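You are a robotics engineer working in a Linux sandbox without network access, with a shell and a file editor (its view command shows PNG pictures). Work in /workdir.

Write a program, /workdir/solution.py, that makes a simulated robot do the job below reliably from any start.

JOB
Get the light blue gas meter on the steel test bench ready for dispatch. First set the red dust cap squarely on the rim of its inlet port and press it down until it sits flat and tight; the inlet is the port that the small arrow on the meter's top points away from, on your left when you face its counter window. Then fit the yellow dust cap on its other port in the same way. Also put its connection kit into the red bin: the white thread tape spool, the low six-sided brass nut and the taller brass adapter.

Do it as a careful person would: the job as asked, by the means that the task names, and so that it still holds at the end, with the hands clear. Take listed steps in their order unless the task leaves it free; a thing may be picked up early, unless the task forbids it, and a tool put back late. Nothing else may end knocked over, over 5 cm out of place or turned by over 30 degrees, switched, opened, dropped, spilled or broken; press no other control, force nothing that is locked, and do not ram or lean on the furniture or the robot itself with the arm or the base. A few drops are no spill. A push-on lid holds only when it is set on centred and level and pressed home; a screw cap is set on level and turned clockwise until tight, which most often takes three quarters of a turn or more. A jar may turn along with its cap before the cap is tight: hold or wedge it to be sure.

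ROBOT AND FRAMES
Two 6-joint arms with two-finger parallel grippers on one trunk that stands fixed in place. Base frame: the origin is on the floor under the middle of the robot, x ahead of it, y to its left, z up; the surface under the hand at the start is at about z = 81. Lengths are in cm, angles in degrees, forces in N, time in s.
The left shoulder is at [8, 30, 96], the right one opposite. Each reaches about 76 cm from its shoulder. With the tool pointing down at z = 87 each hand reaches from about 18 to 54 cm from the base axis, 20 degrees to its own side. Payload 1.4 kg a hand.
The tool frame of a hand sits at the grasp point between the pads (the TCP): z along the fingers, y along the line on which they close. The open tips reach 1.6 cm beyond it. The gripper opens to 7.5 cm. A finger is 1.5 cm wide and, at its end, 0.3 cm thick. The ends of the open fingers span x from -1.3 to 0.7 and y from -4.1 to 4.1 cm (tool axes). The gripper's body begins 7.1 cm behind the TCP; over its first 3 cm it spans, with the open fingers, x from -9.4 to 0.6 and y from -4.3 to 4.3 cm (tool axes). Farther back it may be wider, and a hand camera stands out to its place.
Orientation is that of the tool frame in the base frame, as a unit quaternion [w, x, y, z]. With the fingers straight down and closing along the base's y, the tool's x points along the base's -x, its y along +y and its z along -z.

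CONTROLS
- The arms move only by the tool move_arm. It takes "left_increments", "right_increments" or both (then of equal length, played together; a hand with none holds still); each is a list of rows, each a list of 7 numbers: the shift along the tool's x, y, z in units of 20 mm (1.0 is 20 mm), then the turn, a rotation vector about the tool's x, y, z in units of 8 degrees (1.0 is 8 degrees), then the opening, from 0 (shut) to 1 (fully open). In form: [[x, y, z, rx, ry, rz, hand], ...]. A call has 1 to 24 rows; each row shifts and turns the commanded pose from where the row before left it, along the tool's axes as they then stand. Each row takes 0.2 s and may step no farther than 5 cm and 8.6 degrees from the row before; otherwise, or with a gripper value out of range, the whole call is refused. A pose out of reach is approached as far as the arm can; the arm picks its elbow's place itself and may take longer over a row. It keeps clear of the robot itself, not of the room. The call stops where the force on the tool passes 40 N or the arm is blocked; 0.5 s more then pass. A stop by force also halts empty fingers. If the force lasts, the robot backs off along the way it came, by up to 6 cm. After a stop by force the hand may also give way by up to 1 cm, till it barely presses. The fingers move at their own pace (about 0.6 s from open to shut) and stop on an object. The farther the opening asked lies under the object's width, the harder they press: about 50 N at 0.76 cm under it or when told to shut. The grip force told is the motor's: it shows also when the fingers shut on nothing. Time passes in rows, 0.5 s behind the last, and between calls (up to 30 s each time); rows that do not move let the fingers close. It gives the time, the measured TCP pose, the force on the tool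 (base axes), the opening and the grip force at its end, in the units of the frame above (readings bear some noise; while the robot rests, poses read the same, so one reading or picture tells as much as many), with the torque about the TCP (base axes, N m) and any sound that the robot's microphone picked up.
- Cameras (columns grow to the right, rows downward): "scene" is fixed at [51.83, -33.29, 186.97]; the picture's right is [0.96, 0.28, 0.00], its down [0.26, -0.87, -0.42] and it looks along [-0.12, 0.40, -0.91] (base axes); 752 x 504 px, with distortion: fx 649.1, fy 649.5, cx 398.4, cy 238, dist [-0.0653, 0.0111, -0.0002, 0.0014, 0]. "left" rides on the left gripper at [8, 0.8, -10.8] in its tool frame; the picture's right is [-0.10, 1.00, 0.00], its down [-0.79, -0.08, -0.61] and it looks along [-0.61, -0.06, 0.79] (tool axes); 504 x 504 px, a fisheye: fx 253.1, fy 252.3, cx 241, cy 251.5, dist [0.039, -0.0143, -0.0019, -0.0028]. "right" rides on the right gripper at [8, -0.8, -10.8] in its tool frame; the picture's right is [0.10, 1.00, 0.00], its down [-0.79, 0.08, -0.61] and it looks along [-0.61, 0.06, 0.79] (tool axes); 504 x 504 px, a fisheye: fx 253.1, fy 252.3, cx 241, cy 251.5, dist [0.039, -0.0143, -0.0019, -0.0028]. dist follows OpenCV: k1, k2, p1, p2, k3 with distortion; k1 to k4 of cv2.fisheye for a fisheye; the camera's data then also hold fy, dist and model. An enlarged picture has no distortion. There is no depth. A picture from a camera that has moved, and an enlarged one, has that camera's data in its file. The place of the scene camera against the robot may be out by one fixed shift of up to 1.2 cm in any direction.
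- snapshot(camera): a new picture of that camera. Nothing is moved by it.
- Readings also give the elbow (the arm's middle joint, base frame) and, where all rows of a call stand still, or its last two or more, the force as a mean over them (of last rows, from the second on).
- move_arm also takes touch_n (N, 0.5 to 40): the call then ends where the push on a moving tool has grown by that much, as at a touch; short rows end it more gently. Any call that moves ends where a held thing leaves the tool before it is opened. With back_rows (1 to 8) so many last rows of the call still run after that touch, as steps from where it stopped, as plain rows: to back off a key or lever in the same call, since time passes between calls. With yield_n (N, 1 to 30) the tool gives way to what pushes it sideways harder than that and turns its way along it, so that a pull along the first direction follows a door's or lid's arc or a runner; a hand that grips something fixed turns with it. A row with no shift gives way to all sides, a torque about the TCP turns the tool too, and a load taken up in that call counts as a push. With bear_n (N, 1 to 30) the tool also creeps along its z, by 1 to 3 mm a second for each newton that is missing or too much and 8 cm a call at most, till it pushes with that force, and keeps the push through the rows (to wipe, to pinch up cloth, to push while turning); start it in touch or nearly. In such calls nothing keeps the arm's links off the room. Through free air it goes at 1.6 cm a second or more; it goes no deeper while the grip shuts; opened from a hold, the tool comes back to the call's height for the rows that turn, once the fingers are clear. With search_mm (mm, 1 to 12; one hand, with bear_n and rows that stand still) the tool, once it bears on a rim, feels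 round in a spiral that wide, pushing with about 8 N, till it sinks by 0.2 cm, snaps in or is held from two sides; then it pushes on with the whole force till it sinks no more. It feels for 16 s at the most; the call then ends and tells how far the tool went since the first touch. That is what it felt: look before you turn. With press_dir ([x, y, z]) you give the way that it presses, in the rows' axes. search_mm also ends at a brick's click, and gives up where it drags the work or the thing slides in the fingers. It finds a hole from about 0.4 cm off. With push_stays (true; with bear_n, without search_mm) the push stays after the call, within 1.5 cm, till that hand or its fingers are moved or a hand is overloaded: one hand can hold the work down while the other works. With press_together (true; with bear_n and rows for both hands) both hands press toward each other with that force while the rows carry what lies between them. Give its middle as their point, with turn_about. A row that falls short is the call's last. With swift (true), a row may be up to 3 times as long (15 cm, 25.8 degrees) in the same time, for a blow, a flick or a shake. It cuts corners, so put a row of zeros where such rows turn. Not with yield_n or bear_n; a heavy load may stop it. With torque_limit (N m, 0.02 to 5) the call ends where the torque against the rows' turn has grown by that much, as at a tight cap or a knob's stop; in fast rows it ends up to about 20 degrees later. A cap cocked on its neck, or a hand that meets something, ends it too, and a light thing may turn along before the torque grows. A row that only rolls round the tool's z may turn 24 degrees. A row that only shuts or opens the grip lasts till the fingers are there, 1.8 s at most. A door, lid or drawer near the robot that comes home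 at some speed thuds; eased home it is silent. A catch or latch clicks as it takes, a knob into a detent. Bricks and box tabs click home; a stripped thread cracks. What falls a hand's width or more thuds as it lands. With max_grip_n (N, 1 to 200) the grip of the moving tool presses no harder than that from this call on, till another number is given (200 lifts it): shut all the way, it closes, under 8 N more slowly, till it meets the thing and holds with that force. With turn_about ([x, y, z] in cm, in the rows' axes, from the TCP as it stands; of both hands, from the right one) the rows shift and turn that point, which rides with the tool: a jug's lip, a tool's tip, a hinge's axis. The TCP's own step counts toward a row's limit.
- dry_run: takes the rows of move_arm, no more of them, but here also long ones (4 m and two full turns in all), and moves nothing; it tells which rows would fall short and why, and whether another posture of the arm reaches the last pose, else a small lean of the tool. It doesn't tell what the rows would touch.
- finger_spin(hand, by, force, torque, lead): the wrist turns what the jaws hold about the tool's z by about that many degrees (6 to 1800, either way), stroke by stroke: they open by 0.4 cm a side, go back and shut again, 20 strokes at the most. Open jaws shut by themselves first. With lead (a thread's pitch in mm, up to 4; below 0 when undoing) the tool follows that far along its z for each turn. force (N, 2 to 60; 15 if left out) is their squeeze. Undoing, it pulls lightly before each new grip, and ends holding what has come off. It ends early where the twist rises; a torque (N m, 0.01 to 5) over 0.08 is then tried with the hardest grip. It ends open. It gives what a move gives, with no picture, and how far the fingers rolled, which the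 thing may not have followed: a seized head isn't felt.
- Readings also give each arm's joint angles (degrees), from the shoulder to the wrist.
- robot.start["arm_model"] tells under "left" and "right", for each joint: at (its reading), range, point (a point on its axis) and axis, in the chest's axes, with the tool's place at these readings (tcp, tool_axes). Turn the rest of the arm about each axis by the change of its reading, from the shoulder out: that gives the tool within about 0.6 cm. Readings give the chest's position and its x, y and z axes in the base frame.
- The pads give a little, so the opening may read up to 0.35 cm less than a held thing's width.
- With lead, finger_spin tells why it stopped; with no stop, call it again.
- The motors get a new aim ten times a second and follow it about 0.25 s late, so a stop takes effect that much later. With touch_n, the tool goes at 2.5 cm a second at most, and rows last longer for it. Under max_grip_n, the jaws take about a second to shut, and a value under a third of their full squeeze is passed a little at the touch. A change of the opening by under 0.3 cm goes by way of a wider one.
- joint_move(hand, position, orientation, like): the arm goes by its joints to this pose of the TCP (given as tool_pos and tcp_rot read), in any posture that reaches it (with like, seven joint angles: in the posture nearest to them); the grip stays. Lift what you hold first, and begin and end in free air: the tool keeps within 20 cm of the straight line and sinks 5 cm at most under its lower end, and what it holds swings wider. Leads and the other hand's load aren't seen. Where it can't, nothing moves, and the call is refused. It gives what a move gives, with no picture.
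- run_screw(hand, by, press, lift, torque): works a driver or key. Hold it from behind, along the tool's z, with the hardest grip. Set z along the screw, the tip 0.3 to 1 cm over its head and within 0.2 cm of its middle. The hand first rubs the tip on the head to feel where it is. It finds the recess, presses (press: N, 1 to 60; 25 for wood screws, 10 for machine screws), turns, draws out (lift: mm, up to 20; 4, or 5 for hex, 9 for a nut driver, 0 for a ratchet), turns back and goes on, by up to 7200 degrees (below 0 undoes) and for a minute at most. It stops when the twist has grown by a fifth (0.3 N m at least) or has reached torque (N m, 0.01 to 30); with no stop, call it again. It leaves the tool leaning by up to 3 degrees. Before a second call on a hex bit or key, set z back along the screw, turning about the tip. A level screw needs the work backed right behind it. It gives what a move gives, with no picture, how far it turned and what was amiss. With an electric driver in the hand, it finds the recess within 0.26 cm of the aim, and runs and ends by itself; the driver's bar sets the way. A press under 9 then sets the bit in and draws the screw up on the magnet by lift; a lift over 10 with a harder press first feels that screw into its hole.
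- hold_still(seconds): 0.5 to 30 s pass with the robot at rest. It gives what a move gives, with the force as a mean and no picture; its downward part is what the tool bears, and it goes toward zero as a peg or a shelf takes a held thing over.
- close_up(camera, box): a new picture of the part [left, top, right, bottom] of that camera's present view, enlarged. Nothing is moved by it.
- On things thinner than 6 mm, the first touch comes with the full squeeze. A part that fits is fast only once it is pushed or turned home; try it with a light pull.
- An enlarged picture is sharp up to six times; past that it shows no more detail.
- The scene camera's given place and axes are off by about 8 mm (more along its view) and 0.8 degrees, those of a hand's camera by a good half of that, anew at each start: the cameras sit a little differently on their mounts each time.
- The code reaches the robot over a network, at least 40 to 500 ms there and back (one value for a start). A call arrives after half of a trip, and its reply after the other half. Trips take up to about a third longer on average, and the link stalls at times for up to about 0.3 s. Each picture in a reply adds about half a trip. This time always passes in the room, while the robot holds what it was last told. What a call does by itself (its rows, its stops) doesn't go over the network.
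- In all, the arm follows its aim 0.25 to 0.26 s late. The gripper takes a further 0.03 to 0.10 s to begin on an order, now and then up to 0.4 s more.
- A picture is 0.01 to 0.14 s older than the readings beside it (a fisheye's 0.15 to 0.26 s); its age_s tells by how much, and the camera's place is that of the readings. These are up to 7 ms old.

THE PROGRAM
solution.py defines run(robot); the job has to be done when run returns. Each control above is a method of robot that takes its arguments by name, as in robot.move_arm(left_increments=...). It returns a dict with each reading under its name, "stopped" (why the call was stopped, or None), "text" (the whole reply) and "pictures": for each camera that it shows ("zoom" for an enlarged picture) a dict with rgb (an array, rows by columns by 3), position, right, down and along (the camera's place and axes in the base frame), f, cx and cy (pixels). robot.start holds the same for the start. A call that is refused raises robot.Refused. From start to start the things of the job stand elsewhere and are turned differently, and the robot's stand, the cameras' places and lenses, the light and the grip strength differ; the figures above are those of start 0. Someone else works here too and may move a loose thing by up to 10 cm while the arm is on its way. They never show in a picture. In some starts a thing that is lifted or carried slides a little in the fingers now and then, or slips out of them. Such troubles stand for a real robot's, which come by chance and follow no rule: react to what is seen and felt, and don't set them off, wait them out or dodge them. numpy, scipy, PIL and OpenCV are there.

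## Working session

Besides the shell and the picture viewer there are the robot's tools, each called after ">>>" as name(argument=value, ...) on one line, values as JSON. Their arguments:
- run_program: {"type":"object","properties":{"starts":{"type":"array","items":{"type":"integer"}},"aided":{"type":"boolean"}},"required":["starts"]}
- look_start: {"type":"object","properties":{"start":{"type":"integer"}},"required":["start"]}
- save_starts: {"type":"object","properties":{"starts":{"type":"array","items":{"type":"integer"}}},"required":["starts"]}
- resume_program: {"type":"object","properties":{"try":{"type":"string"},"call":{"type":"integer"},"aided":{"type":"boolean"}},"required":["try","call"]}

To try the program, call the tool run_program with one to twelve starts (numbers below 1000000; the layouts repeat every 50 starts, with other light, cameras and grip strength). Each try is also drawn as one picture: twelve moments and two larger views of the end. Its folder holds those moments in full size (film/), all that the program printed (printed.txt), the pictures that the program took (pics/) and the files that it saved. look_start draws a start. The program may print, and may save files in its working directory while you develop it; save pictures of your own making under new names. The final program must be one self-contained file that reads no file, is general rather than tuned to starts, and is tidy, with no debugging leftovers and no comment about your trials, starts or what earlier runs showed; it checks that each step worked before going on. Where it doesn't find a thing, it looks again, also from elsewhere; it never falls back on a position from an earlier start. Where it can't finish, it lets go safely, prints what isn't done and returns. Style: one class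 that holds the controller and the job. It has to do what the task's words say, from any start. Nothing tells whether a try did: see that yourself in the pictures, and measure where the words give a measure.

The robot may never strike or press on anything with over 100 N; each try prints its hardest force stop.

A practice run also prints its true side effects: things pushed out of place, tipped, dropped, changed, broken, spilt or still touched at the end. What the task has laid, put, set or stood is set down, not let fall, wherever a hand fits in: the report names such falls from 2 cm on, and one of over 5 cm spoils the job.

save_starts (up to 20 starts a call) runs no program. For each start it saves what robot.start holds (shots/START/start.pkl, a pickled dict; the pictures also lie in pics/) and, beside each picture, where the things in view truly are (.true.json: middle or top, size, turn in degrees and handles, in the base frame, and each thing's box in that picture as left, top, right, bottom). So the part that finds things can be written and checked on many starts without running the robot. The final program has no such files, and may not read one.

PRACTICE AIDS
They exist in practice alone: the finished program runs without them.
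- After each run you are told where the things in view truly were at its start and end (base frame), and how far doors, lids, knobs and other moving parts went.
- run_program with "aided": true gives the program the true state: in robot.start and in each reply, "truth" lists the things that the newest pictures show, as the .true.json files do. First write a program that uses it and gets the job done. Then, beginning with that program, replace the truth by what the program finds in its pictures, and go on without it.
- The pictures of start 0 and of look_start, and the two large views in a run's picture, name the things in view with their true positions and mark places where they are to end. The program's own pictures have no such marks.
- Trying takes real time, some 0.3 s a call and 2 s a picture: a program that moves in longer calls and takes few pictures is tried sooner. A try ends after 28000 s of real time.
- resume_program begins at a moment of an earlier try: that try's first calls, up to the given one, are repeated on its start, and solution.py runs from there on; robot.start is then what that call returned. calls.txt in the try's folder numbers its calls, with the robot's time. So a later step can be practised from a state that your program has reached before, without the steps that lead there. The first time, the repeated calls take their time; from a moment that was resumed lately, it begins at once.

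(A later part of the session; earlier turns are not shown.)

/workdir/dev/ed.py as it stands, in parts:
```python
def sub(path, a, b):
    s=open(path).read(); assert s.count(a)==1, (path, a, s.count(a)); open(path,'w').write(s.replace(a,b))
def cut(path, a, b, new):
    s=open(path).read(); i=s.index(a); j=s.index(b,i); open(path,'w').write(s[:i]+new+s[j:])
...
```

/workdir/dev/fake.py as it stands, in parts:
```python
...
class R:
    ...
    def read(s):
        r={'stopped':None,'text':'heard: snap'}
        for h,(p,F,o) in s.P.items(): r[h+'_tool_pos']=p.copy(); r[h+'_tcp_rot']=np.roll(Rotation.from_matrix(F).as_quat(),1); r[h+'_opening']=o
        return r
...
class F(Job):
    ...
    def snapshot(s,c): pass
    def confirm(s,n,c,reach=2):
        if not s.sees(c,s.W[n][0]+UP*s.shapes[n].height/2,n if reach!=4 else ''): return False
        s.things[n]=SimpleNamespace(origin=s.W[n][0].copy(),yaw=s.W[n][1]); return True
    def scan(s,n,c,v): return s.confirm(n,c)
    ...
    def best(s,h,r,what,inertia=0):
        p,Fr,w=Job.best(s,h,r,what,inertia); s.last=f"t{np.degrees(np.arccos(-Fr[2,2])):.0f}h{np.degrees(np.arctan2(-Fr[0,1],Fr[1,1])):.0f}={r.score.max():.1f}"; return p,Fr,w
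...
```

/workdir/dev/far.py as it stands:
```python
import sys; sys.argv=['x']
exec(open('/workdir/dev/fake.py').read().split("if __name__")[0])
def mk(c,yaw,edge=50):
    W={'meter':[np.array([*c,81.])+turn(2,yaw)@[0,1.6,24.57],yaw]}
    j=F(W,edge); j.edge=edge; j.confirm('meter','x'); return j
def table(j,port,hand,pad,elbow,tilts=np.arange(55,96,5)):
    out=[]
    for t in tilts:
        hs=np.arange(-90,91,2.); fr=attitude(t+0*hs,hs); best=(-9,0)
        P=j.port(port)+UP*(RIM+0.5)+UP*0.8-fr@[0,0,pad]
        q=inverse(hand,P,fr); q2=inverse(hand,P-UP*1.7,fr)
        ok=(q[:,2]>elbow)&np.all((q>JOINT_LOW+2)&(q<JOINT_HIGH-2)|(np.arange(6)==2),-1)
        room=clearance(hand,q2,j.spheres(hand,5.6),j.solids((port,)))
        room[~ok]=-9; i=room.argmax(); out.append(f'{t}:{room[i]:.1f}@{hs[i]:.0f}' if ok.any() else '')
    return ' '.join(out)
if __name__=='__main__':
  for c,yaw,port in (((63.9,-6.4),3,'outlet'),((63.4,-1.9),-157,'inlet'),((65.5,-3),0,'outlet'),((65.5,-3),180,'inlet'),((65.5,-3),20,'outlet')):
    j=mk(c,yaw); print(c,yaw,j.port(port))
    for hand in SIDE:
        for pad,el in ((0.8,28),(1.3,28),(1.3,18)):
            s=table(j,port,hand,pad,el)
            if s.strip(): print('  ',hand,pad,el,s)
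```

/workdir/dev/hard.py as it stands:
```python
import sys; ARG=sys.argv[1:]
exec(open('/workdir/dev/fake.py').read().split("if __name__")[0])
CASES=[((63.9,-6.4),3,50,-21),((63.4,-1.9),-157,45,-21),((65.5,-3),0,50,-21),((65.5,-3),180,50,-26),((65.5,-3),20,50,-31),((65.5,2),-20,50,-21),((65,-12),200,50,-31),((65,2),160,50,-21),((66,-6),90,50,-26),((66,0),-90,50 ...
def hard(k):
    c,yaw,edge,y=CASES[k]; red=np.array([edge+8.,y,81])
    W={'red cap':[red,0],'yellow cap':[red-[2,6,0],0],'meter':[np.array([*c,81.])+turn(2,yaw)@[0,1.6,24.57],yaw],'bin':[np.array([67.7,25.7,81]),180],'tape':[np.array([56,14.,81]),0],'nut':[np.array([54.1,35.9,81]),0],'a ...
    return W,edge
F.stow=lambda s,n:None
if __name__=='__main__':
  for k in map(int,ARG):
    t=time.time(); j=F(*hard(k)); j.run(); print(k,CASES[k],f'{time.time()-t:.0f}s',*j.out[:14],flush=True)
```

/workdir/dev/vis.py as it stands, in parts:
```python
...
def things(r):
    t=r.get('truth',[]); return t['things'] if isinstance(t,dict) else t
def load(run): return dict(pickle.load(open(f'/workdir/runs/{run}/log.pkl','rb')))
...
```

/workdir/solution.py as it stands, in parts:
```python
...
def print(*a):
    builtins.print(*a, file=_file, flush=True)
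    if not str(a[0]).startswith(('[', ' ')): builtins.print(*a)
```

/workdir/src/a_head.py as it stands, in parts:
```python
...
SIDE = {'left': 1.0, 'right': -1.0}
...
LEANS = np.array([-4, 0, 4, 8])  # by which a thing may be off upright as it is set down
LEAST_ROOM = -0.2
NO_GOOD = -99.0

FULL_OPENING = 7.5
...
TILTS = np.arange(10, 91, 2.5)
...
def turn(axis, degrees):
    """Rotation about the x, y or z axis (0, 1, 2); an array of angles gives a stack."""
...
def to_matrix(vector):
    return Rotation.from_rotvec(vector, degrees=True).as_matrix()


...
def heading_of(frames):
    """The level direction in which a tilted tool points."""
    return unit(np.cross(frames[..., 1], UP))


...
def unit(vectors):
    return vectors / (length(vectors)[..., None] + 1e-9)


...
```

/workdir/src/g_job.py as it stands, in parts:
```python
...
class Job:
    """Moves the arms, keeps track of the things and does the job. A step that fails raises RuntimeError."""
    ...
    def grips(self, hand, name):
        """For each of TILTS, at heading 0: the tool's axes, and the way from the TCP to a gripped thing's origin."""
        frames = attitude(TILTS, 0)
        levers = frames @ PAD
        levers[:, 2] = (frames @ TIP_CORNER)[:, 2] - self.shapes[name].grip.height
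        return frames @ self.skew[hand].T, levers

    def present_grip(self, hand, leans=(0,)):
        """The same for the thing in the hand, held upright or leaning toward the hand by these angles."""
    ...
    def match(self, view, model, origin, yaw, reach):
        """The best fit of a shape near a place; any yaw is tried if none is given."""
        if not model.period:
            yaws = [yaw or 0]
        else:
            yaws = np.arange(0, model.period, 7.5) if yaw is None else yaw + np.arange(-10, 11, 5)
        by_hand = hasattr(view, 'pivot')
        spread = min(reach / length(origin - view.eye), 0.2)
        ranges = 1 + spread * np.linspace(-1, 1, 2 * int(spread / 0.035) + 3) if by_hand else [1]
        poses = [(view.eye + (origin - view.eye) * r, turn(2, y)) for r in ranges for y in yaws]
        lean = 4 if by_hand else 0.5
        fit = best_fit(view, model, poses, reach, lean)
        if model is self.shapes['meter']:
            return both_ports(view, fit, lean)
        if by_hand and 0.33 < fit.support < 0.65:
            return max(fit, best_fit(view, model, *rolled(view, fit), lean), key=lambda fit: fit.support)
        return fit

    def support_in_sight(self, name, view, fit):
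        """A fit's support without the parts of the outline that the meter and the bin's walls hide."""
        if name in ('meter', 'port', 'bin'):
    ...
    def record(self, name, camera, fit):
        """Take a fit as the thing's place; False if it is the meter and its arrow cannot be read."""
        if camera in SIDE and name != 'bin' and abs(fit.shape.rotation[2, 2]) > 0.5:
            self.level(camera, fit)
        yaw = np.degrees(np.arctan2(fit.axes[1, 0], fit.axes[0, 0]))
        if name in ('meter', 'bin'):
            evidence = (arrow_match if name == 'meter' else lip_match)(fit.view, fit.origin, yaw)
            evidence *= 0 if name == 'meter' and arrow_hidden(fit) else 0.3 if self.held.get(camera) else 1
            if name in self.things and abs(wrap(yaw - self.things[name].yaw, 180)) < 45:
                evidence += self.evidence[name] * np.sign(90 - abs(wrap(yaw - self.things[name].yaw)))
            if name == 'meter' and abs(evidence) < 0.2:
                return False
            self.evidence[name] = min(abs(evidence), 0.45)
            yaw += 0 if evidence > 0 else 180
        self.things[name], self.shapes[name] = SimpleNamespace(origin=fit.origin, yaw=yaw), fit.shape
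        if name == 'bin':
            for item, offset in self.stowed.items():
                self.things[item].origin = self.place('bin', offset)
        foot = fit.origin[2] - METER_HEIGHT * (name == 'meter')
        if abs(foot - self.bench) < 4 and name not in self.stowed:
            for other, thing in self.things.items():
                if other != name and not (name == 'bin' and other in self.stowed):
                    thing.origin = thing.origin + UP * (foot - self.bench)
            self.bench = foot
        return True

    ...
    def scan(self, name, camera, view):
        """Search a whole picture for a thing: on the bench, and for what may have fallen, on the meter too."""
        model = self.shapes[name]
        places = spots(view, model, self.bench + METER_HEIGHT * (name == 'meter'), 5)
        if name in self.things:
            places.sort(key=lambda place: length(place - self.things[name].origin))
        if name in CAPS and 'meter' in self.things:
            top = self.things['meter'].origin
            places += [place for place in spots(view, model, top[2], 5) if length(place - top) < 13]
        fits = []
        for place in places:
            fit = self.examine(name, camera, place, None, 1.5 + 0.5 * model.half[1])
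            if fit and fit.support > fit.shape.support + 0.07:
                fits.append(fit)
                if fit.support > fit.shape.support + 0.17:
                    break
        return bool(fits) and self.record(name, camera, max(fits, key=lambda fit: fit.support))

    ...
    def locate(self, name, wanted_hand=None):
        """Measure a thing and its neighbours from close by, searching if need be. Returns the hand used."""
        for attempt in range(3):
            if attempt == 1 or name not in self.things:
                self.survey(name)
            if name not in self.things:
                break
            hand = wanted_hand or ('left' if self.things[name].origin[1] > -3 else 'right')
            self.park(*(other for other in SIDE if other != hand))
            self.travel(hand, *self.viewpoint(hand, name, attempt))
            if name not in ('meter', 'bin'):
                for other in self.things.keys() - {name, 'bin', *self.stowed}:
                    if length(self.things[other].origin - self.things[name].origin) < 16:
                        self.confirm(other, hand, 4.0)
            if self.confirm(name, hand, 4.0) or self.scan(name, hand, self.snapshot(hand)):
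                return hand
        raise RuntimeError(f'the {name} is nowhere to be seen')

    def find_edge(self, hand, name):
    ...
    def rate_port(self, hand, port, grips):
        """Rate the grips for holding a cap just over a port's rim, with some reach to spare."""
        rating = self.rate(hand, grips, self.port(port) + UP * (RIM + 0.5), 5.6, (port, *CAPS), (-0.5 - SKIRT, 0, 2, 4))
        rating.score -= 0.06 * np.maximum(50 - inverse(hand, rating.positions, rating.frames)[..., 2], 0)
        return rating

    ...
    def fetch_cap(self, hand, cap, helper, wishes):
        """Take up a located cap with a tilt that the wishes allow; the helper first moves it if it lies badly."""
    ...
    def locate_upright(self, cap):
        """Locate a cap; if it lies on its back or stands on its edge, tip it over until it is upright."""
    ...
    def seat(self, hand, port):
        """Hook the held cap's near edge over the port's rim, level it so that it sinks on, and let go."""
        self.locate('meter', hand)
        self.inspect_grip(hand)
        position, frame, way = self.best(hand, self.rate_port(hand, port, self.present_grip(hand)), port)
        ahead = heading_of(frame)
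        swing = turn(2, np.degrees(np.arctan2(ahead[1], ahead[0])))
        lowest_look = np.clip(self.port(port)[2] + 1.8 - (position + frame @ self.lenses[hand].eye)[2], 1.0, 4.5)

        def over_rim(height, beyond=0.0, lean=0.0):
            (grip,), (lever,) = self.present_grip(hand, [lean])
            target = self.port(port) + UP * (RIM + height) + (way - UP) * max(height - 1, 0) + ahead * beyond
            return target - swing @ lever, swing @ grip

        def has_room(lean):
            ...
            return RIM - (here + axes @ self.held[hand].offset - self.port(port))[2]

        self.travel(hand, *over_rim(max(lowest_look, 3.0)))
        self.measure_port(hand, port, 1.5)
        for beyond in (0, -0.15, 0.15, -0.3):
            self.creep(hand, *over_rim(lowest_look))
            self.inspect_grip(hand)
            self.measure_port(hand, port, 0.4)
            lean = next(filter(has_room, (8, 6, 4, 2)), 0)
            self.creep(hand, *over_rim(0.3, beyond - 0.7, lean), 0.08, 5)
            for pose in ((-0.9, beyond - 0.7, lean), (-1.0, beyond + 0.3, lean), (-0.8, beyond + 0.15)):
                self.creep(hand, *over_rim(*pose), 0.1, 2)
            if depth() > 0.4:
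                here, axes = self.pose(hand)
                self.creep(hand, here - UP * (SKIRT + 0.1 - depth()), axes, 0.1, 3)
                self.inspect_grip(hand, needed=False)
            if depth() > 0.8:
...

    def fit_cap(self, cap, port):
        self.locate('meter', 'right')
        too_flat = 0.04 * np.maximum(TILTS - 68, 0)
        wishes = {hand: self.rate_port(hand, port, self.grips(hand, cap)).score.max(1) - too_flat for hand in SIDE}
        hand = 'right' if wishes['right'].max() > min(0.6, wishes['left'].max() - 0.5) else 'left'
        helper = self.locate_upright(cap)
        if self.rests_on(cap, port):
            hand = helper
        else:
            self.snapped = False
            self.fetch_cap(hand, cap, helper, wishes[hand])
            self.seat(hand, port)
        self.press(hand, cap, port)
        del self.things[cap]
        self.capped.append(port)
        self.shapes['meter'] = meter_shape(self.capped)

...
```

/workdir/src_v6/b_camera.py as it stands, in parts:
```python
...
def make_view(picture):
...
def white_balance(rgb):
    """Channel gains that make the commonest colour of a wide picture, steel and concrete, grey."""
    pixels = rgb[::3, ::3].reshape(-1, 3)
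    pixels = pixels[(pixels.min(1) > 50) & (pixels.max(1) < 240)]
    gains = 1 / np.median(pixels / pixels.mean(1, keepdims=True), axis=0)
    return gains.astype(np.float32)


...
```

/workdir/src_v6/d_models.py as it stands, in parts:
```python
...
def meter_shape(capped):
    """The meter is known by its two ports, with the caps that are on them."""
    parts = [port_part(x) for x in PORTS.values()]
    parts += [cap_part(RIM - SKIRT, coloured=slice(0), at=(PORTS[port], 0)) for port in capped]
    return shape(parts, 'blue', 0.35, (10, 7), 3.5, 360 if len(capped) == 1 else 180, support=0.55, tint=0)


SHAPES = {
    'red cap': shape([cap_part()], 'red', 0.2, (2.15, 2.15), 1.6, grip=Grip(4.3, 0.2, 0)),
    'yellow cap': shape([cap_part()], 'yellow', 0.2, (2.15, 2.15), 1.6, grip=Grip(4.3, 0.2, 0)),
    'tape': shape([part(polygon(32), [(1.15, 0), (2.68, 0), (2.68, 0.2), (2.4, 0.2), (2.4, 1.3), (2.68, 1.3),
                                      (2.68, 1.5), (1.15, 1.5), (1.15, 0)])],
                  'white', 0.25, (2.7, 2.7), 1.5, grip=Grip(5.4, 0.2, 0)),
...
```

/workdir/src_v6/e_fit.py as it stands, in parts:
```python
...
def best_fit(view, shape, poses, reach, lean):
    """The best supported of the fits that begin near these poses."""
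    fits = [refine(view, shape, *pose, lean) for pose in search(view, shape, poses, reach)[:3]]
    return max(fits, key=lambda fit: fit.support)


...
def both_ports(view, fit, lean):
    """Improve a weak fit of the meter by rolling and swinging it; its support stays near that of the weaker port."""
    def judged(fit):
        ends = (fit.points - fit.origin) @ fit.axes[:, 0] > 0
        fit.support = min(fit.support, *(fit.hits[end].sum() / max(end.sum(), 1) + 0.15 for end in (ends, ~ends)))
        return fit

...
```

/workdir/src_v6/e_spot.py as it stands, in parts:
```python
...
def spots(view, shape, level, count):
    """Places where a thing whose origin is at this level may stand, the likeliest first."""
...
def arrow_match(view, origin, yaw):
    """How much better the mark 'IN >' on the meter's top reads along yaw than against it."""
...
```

View /tmp/a.png

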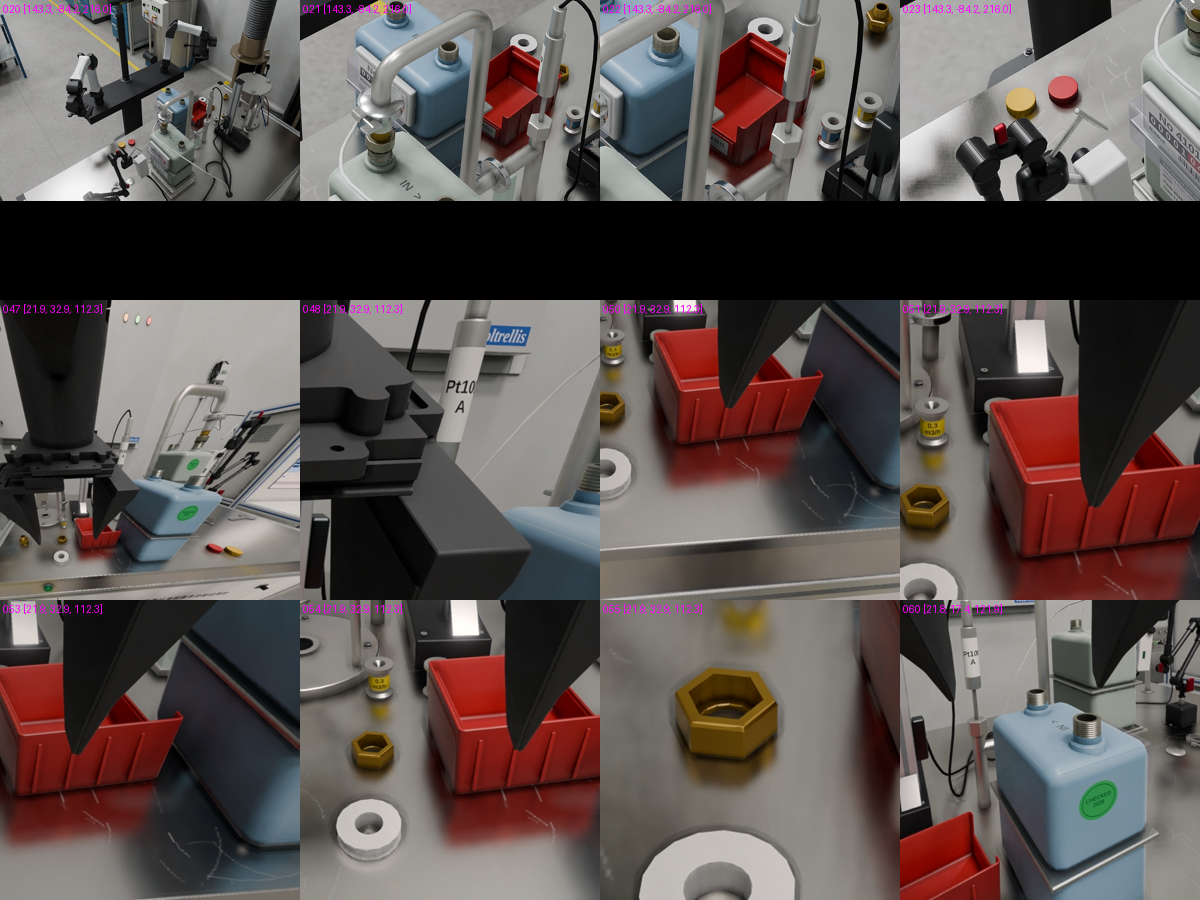

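```bash
cd /workdir; L=runs/032_start20/log.txt; grep -n -E "meter|travel|arrow|==" $L | head -48 | cut -c1-140
```

```text
3:[16 19] == survey meter bin red cap yellow cap tape nut adapter
4:[18 19]   fit#0 meter scene [ 64.7  -8.7 107.9] y105 ln [-0. -0.] sup 0.47 t0.59 err [11.3 -8.1  2.4] ty0 tt0
5:[18 19]   fit#1 meter scene [ 54.9  -0.7 105.7] y-0 ln [-0.  0.] sup 0.80 t0.90 err [ 1.5 -0.1  0.2] ty0 tt0
6:[18 19]      arrow -0.10
30:[38 44] travel l at [ 32.8  32.1 104.6] tilt 19 hd 0 op 7.49
31:[40 44]   fit#21 meter hand [ 41.2  21.2 109.4] y44 ln [ 0. -1.] sup 0.39 t0.30 err [-12.2  21.8   3.8] ty0 tt0
32:[40 44]   fit#22 meter hand [ 44.2  22.6 108.9] y38 ln [-0. -1.] sup 0.42 t0.30 err [-9.2 23.2  3.3] ty0 tt0
33:[40 44]   fit#23 meter hand [ 54.5  25.4 110.2] y168 ln [-1. -3.] sup 0.58 t0.34 err [ 1.1 26.   4.7] ty0 tt0
34:[40 44]   fit#24 meter hand [ 51.5  25.7 109.4] y168 ln [-0. -5.] sup 0.66 t0.18 err [-1.9 26.3  3.9] ty0 tt0
35:[41 44]   fit#25 meter hand [ 78.9  10.1 104.5] y150 ln [-1. -1.] sup 0.39 t0.15 err [25.5 10.7 -1.1] ty0 tt0
36:[41 44]   fit#26 meter hand [ 78.   10.6 104.6] y157 ln [-1. -2.] sup 0.58 t0.16 err [24.6 11.2 -1. ] ty0 tt0
37:[41 44]   fit#27 meter hand [ 90.5  10.1 103.8] y32 ln [-1. -1.] sup 0.54 t0.07 err [37.1 10.7 -1.8] ty0 tt0
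38:[41 44]   fit#28 meter hand [ 91.1  12.3 103.7] y34 ln [-1. -1.] sup 0.59 t0.10 err [37.7 12.9 -1.9] ty0 tt0
39:[42 44]   fit#29 meter hand [74.4 72.3 98.2] y106 ln [-0. -0.] sup 0.23 t0.21 err [21.  72.9 -7.3] ty0 tt0
40:[42 44]   fit#30 meter hand [74.7 72.5 98.2] y107 ln [-1. -0.] sup 0.24 t0.21 err [21.3 73.1 -7.4] ty0 tt0
41:[42 44]   fit#31 meter hand [82.4 66.6 98.7] y7 ln [-1.  0.] sup 0.23 t0.15 err [29.  67.2 -6.9] ty0 tt0
42:[42 44]   fit#32 meter hand [87.  68.4 98.6] y-3 ln [2. 2.] sup 0.23 t0.18 err [33.6 69.  -7. ] ty0 tt0
55:[50 83] travel l at [ 34.   12.  119.9] tilt 43 hd -21 op 7.49
56:[52 83]   fit#42 meter hand [ 45.7   5.  107. ] y105 ln [-1. -2.] sup 0.45 t0.71 err [-7.7  5.6  1.4] ty0 tt0
57:[52 83]   fit#43 meter hand [ 46.1   5.2 106.8] y100 ln [ 2. -2.] sup 0.46 t0.69 err [-7.3  5.8  1.2] ty0 tt0
58:[52 83]   fit#44 meter hand [ 54.1  -1.3 107. ] y1 ln [1. 1.] sup 0.75 t0.96 err [ 0.7 -0.7  1.4] ty0 tt0
60:[52 83]      arrow 0.60
61:[54 97] travel l at [23.1 47.  99.2] tilt 3 hd 45 op 7.49
62:[54 97] == fit_cap red cap inlet
63:[54 97] == locate meter right
64:[56 106] travel r at [ 46.2  -4.9 119.7] tilt 55 hd 31 op 7.47
65:[57 106]   fit#45 meter hand [ 53.9  -1.4 105.2] y0 ln [2. 0.] sup 0.79 t0.98 err [ 0.5 -0.8 -0.4] ty0 tt0
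67:[57 106]      arrow 0.56
68:[57 106] == locate red cap
69:[59 114] travel r at [ 45.1 -29.8  93.1] tilt 26 hd -1 op 7.47
75:[62 114] == fetch_cap right red cap right
76:[62 114] == pick right red cap
78:[63 119] travel r at [ 47.4 -31.7  89.3] tilt 45 hd 55 op 6.91
86:[68 127] == seat right inlet
87:[68 127] == locate meter right
88:[70 134] travel r at [ 46.6  -4.5 118.2] tilt 55 hd 32 op 4.17
89:[71 134]   fit#50 meter hand [ 54.1  -0.9 105.3] y1 ln [3. 1.] sup 0.80 t0.97 err [ 0.7 -0.3 -0.2] ty0 tt0
91:[71 134]      arrow 0.53
95:[73 138] travel r at [ 46.3  -1.6 113.6] tilt 47 hd 34 op 4.17
113:[93 163] == press right red cap inlet
115:[94 165] travel r at [ 46.3  -1.5 115.3] tilt 48 hd 35 op 0.84
123:[103 180] == fit_cap yellow cap outlet
124:[103 180] == locate meter right
125:[104 183] travel r at [ 46.2  -4.1 118. ] tilt 54 hd 32 op 0.84
126:[105 183]   fit#57 meter hand [ 54.2  -1.1 105. ] y-1 ln [0. 1.] sup 0.82 t0.93 err [ 0.8 -0.5 -0.6] ty0 tt0
128:[105 183]      arrow 0.33
129:[105 183] == locate yellow cap
130:[107 191] travel r at [ 41.8 -35.1  92.9] tilt 26 hd -10 op 0.84
```

```bash
cd /workdir; python - <<'E'
import glob,re,numpy as np
rows=[]
for d in sorted(glob.glob('runs/02[259]_start*')+glob.glob('runs/03[02]_start*')):
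    T=open(d+'/log.txt').read()
    pre=T.split('== fit_cap')[0]
    hand=set(re.findall(r'fit#\d+ ([a-z ]+?) hand',pre))-{'yellow cap'}
    if 'meter' in hand: print(d[5:],'lookouts:',hand,[ (m[0],m[1]) for m in re.findall(r'meter scene.*?sup (\S+) t\S+ err (\[.*?\])',pre)][:4], re.findall(r'arrow (\S+)',pre))
    for m in re.finditer(r'meter (scene|hand) .*?sup (\S+) t(\S+) err \[(.*?)\] ty(\S+)',T):
        e=np.array(m[4].split(),float); rows.append((m[1]=='hand',float(m[2]),float(m[3]),np.linalg.norm(e[:2])))
R=np.array(rows)
for h in (0,1):
    g=R[(R[:,0]==h)&(R[:,1]>=0.55)]
    print('hand' if h else 'scene','true tint',np.percentile(g[g[:,3]<3.2,2],[0,1,3,10,50]).round(2),len(g[g[:,3]<3.2]),'false',g[g[:,3]>=3.2][:,1:].round(2).tolist()[:20])
E
```

```text
029_start111 lookouts: {'meter'} [('0.63', '[3.2 0.6 0.7]'), ('0.66', '[3.2 0.6 0.4]'), ('0.31', '[-21.   19.6   0.3]'), ('0.32', '[-20.9  19.6   0.8]')] ['0.01', '-0.56']
032_start20 lookouts: {'bin', 'tape', 'nut', 'meter'} [('0.47', '[11.3 -8.1  2.4]'), ('0.80', '[ 1.5 -0.1  0.2]')] ['-0.10', '0.60']
scene true tint [0.74 0.75 0.77 0.81 0.86] 30 false [[0.63, 0.81, 3.26], [0.66, 0.83, 3.26], [0.56, 0.5, 10.58]]
hand true tint [0.79 0.81 0.82 0.92 0.95] 133 false [[0.73, 0.16, 29.14], [0.57, 0.22, 77.07], [0.58, 0.21, 79.66], [0.56, 0.25, 87.29], [0.65, 0.22, 89.59], [0.64, 0.23, 46.1], [0.62, 0.23, 51.45], [0.67, 0.23, 49.94], [0.58, 0.05, 49.29], [0.58, 0.34, 26.02], [0.66, 0.18, 26.37], [0.58, 0.16, 27.03], [0.59, 0.1, 39.85]]
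```

```bash
cd /workdir; cat > /tmp/t.py <<'E'
exec(open('/workdir/dev/vis.py').read())
def lv(f):
    j=json.load(open(f[:-3]+'json')); j['rgb']=np.array(Image.open(f).convert('RGB')); return make_view(j)
D='/workdir/runs/031_start20/pics/'
true=np.array([53.4,-0.6,105.57]); ims=[]
for f in sorted(glob.glob(D+'0[4-9]*_left.png')+glob.glob(D+'0[4-9]*_right.png'))[:6]:
    v=lv(f); v.rgb*=white_balance(lv(D+'000_'+f.split('_')[-1]).rgb)
    print(f[-13:],v.eye,'top',[p[:2].round(0).tolist() for p in spots(v,SHAPES['meter'],105.57,4)],'mid',[p[:2].round(0).tolist() for p in spots(v,SHAPES['meter'],91,3)])
for n in ('060','061','097','098','099'):
    v=lv(D+n+'_zoom.png'); m=SHAPES['meter']
    f=best_fit(v,m,[(v.eye+(true-v.eye)*r,turn(2,y)) for r in (.9,.95,1,1.05,1.1) for y in (-10,-5,0,5,10)],6,4); f=both_ports(v,f,4)
    print(n,v.eye,f.origin,round(f.support,2),round(f.tint,2),f.shown,round(arrow_match(v,f.origin,np.degrees(np.arctan2(f.axes[1,0],f.axes[0,0]))),2))
E
python /tmp/t.py
```

```text
/046_left.png [ 21.9   32.85 112.26] top [[38.0, 18.0], [52.0, 69.0], [88.0, 21.0], [46.0, 59.0]] mid [[47.0, 63.0], [56.0, 70.0], [88.0, -37.0]]
/059_left.png [ 21.79  17.43 121.92] top [[52.0, 3.0], [47.0, -37.0], [43.0, -55.0], [39.0, -17.0]] mid [[56.0, -53.0], [74.0, -10.0], [85.0, -10.0]]
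/075_left.png [ 22.93  44.82 112.78] top [[38.0, 63.0], [74.0, 27.0], [88.0, 22.0], [38.0, 30.0]] mid [[43.0, 70.0], [41.0, 21.0], [88.0, -18.0]]
086_right.png [ 21.78 -32.94 112.22] top [[36.0, -16.0], [66.0, -57.0], [83.0, 24.0], [88.0, -60.0]] mid [[42.0, -63.0], [84.0, 37.0], [87.0, 48.0]]
096_right.png [ 21.78 -17.35 121.97] top [[42.0, -7.0], [61.0, 65.0], [50.0, 41.0], [56.0, 55.0]] mid [[60.0, 60.0], [88.0, 8.0], [63.0, 5.0]]
060 [ 21.79  17.43 121.92] [ 55.78  -0.72 107.49] 0.73 0.93 1.0 0.47
061 [ 21.79  17.42 121.93] [ 44.14 -12.98 109.31] 0.41 0.03 0.7172131147540983 -0.11
097 [ 21.78 -17.35 121.97] [ 53.42  -1.32 105.11] 0.77 0.94 1.0 0.21
098 [ 21.78 -17.35 121.98] [ 50.36  -9.35 102.63] 0.0 0.0 0.0 0.0
099 [ 21.78 -17.34 121.99] [ 50.36  -9.35 102.64] 0.0 0.31 0.0 0.0<string>:426: RuntimeWarning: Mean of empty slice.
numpy/_core/_methods.py:144: RuntimeWarning: invalid value encountered in scalar divide
  ret = ret.dtype.type(ret / rcount)
```

```bash
cd /workdir; cat > /tmp/t.py <<'E'
import glob
exec(open('/workdir/dev/vis.py').read()); exec(open('/workdir/src/g_job.py').read())
def lv(f):
    j=json.load(open(f[:-3]+'json')); j['rgb']=np.array(Image.open(f).convert('RGB')); return make_view(j)
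D='/workdir/runs/031_start20/pics/'
j=Job.__new__(Job); j.shapes=dict(SHAPES); m=SHAPES['meter']
_bf=best_fit
def best_fit(*a):
    f=_bf(*a); print('    ',f.origin,round(np.degrees(np.arctan2(f.axes[1,0],f.axes[0,0]))),round(f.support,2),round(f.tint,2)); return f
for n,h,places in (('060','left',[(52,3)]),('097','right',[(42,-7),(49,-3.4)]),('132','right',[]),('154','left',[])):
    v=lv(D+n+'_zoom.png'); v.rgb*=white_balance(lv(D+f'000_{h}.png').rgb); v.pivot=v.eye
    c=v.eye+v.axes[:,2]*(107.3-v.eye[2])/v.axes[2,2]; print(n,v.eye,'box centre',c)
    for p in places or [c[:2]]:
        f=j.match(v,m,np.array([*p,105.57]),None,5); print('  ->',p,f.origin,round(f.support,2),round(arrow_match(v,f.origin,np.degrees(np.arctan2(f.axes[1,0],f.axes[0,0]))),2))
E
python /tmp/t.py 2>&1 | grep -v Warn
```

```text
060 [ 21.79  17.43 121.92] box centre [125.65 -27.63 107.3 ]
     [ 52.67   4.54 107.33] 54 0.47 0.69
     [ 52.13   4.79 107.  ] 62 0.46 0.62
     [ 47.57  -7.05 107.2 ] 80 0.57 0.52
     [ 47.19  -7.07 107.14] 74 0.58 0.5
  -> (52, 3) [ 47.57  -7.05 107.2 ] 0.57 0.36
097 [ 21.78 -17.35 121.97] box centre [127.3   29.43 107.3 ]
     [ 41.13  -6.02 105.69] 40 0.58 1.0
     [ 41.08  -6.04 105.72] 40 0.58 1.0
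     [ 53.08  -1.5  105.34] 1 0.78 0.98
  -> (42, -7) [ 53.08  -1.5  105.34] 0.78 0.19
     [ 53.55  -1.25 105.08] 1 0.77 0.98
  -> (49, -3.4) [ 53.55  -1.25 105.08] 0.77 0.19
132 [ 21.81  17.46 122.04] box centre [126.89 -28.57 107.3 ]
     [128.24 -34.91  98.55] 141 0.26 0.12
     [134.12 -40.74  94.35] 137 0.39 0.15
     [126.97 -37.61  97.51] 166 0.32 0.12
     [132.95 -43.69  94.07] 162 0.4 0.15
  -> [126.89 -28.57] [132.95 -43.69  94.07] 0.4 0.02
154 [ 21.67 -17.48 121.97] box centre [124.64  27.58 107.3 ]
     [125.19  26.28 107.16] 23 0.69 0.13
  -> [124.64  27.58] [125.19  26.28 107.16] 0.69 -0.06
```

```bash
cd /workdir; python - <<'E'
exec(open('/workdir/dev/ed.py').read())
Fi='/workdir/src/e_fit.py'; D='/workdir/src/d_models.py'
sub(D,"support=0.55, tint=0)","support=0.55, tint=0.6)")
sub(H,"LEAST_ROOM = -0.2\n","LEAST_ROOM = -0.2\nLEAST_EVIDENCE = 0.2  # for the way in which the meter's arrow points\n")
sub(Fi,"""        fit.support = min(fit.support, *(fit.hits[end].sum() / max(end.sum(), 1) + 0.15 for end in (ends, ~ends)))
""","""        weaker = min(fit.hits[end].sum() / max(end.sum(), 1) for end in (ends, ~ends))
        fit.support = min(fit.support, weaker + 0.15, fit.tint)
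""")
sub(G,"""        if model is self.shapes['meter']:
            return both_ports(view, fit, lean)
""","""        if model is self.shapes['meter']:
            fits = [both_ports(view, fit, lean)]
            for roll in (-4, 4) if by_hand else ():
                if 0.3 < max(fit.support for fit in fits) < 0.65:
                    leaning = [(at, to_matrix(unit(at - view.eye) * roll) @ axes) for at, axes in poses]
                    fits.append(both_ports(view, best_fit(view, model, leaning, reach, lean), lean))
            return max(fits, key=lambda fit: fit.support)
""")
sub(G,'''False if it is the meter and its arrow cannot be read."""''','''False if it would cast doubt on the way in which the meter stands."""''')
sub(G,"            if name == 'meter' and abs(evidence) < 0.2:\n","            if name == 'meter' and abs(evidence) < LEAST_EVIDENCE <= self.evidence.get(name, 0):\n")
sub(G,"""            if self.confirm(name, hand, 4.0) or self.scan(name, hand, self.snapshot(hand)):
                return hand
        raise RuntimeError(f'the {name} is nowhere to be seen')
""","""            found = self.confirm(name, hand, 4.0) or self.scan(name, hand, self.snapshot(hand))
            if found and (name != 'meter' or self.evidence[name] >= LEAST_EVIDENCE):
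                return hand
        raise RuntimeError(f'the {name} cannot be made out')
""")
sub(G,"""        if name in self.things:
            places.sort(""","""        if name == 'meter' and camera in SIDE and places:  # its sides make it seem nearer than it is
            places[1:1] = [places[0] + step * unit((places[0] - view.eye) * [1, 1, 0]) for step in (8, 16)]
        if name in self.things:
            places.sort(""")
cut(G,"    def fit_cap(self, cap, port):","        helper = self.locate_upright(cap)",'''    def choose_hand(self, cap, port):
        """The hand for a port, the right one if it has room enough, and how well each of TILTS suits it there."""
        wishes, too_flat = {}, 0.04 * np.maximum(TILTS - 68, 0)
        for hand in ('right', 'left'):
            self.locate('meter', hand)
            wishes[hand] = self.rate_port(hand, port, self.grips(hand, cap)).score.max(1) - too_flat
            if wishes[hand].max() > 0.6:
                break
        hand = max(wishes, key=lambda hand: wishes[hand].max() - 0.5 * (hand == 'left'))
        if wishes[hand].max() < NO_GOOD / 2:
            raise RuntimeError(f'neither hand has room at the {port}')
        return hand, wishes[hand]

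    def fit_cap(self, cap, port):
        hand, wishes = self.choose_hand(cap, port)
''')
sub(G,"self.fetch_cap(hand, cap, helper, wishes[hand])","self.fetch_cap(hand, cap, helper, wishes)")
sub(G,"""        position, frame, way = self.best(hand, self.rate_port(hand, port, self.present_grip(hand)), port)
        ahead = heading_of(frame)
""","""        rating = self.rate_port(hand, port, self.present_grip(hand, (0, -3, 3)))
        rating.score[1:] -= 1.5
        position, frame, way = self.best(hand, rating, port)
        ahead = heading_of(frame)
        last_lean = -np.degrees(ahead @ frame @ self.held[hand].axis)
""")
sub(G,"def over_rim(height, beyond=0.0, lean=0.0):","def over_rim(height, beyond=0.0, lean=last_lean):")
sub(G,"lean = next(filter(has_room, (8, 6, 4, 2)), 0)","lean = next(filter(has_room, (8, 6, 4, 2)), last_lean)")
sub('/workdir/dev/fake.py',"        s.things[n]=Simple","        s.evidence[n]=.4; s.things[n]=Simple")
E
python /tmp/t.py 2>&1 | grep -- "->"; timeout 500 python dev/hard.py 0 1 2 3 4 5 6 7 2>&1 | uniq | cut -c1-420
cat > /tmp/u.py <<'E'
exec(open('/workdir/dev/far.py').read().rsplit("if __name__",1)[0])
for c,yaw,port in (((65.5,2),-20,'outlet'),((65,-12),200,'inlet')):
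    j=mk(c,yaw); print(c,yaw,j.port(port))
    for hand in SIDE:
        for pad,el in ((0.8,28),(0.8,18),(1.3,18)):
            s=table(j,port,hand,pad,el)
            if s.strip(): print('  ',hand,pad,el,s)
E
python /tmp/u.py
```

```text
  -> (52, 3) [ 55.52  -0.53 107.58] 0.69 0.5
  -> (42, -7) [ 53.08  -1.5  105.34] 0.78 0.19
  -> (49, -3.4) [ 53.55  -1.25 105.08] 0.77 0.19
  -> [126.89 -28.57] [132.95 -43.69  94.07] 0.15 0.02
  -> [124.64  27.58] [125.    26.11 107.2 ] 0.13 -0.09
The meter is capped and its kit is in the bin.
0 ((63.9, -6.4), 3, 50, -21) 2s | red r pick t52h45=1.2 put t52h25=1.3 | yel l pick t90h-45=0.2 put t90h-45=0.4
The meter is capped and its kit is in the bin.
1 ((63.4, -1.9), -157, 45, -21) 2s | red l pick t85h-35=0.3 put t85h-45=-0.8 | yel r pick t57h5=2.0 put t57h25=2.0
The meter is capped and its kit is in the bin.
2 ((65.5, -3), 0, 50, -21) 2s | red r pick t57h40=0.6 put t57h30=1.1 | yel l pick t90h-45=0.2 put t90h-40=-0.7
The meter is capped and its kit is in the bin.
3 ((65.5, -3), 180, 50, -26) 3s | red r pick t90h-40=0.0 put t90h50=0.7 | yel r pick t60h-0=2.0 put t60h25=2.0
The meter is capped and its kit is in the bin.
4 ((65.5, -3), 20, 50, -31) 3s | red r pick t60h-50=0.6 put t60h25=2.0 | yel r pick t10h-10=2.0 put t10h-10=2.0 | yel l pick t88h-15=1.8 put t87h-35=1.8
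yellow cap: neither hand has room at the outlet
Not done: the yellow cap is not on the outlet
5 ((65.5, 2), -20, 50, -21) 3s | red r pick t15h40=2.0 put t15h40=2.1 | red r pick t70h-5=2.0 put t70h35=2.0
The meter is capped and its kit is in the bin.
6 ((65, -12), 200, 50, -31) 3s | red r pick t25h65=1.9 put t25h40=-2.8 | red r pick t90h20=0.1 put t93h60=-2.6 | yel r pick t55h-10=2.0 put t55h15=2.0
The meter is capped and its kit is in the bin.
7 ((65, 2), 160, 50, -21) 3s | red r pick t15h40=2.0 put t15h40=2.1 | red r pick t85h25=1.4 put t85h35=1.9 | yel r pick t65h5=2.0 put t65h30=2.0
(65.5, 2) -20 [ 72.2   1.3 105.6]
   left 0.8 28       85:-3.2@-40 90:-1.5@-50 95:-1.3@-54
   left 0.8 18       85:-2.8@-42 90:-1.2@-52 95:-0.9@-56
   left 1.3 18      80:-3.6@-16 85:-1.7@-46 90:-0.5@-54 95:-0.3@-58
   right 0.8 28        90:-0.9@44 95:-1.1@52
   right 0.8 18       85:-1.3@34 90:-0.7@46 95:-1.0@54
   right 1.3 18       85:-0.2@40 90:0.0@50 95:-0.5@56
(65, -12) 200 [ 71.7 -11.3 105.6]
   right 0.8 28     75:-3.6@16 80:-1.6@-14 85:-0.4@54 90:0.2@60 95:0.2@64
   right 0.8 18     75:-3.1@-6 80:-1.3@48 85:-0.4@54 90:0.2@60 95:0.2@64
   right 1.3 18     75:-2.4@-8 80:-0.6@50 85:0.3@56 90:0.7@62 95:0.9@66
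```

```bash
cd /workdir; ls; cat build.sh; wc -l src/*
```

```text
build.sh
dev
pics
runs
shots
solution.py
src
src_v1
src_v2
src_v3
src_v4
src_v5
src_v6
start0
#!/bin/bash
# ./build.sh -> clean solution ; ./build.sh dev -> with logging to log.txt
cd /workdir
cat src/[a-z]_*.py > solution.py
if [ "$1" = dev ]; then
cat dev/wrap.py >> solution.py
cat >> solution.py <<'F'
import builtins
_file = open('log.txt', 'w')
def print(*a):
    builtins.print(*a, file=_file, flush=True)
    if not str(a[0]).startswith(('[', ' ')): builtins.print(*a)
F
fi
python -c "import ast;ast.parse(open('solution.py').read())" && wc -l solution.py
   90 src/a_head.py
   69 src/b_camera.py
   68 src/c_shapes.py
   74 src/d_models.py
  130 src/e_fit.py
  101 src/e_spot.py
  148 src/f_arm.py
  851 src/g_job.py
 1531 total
```

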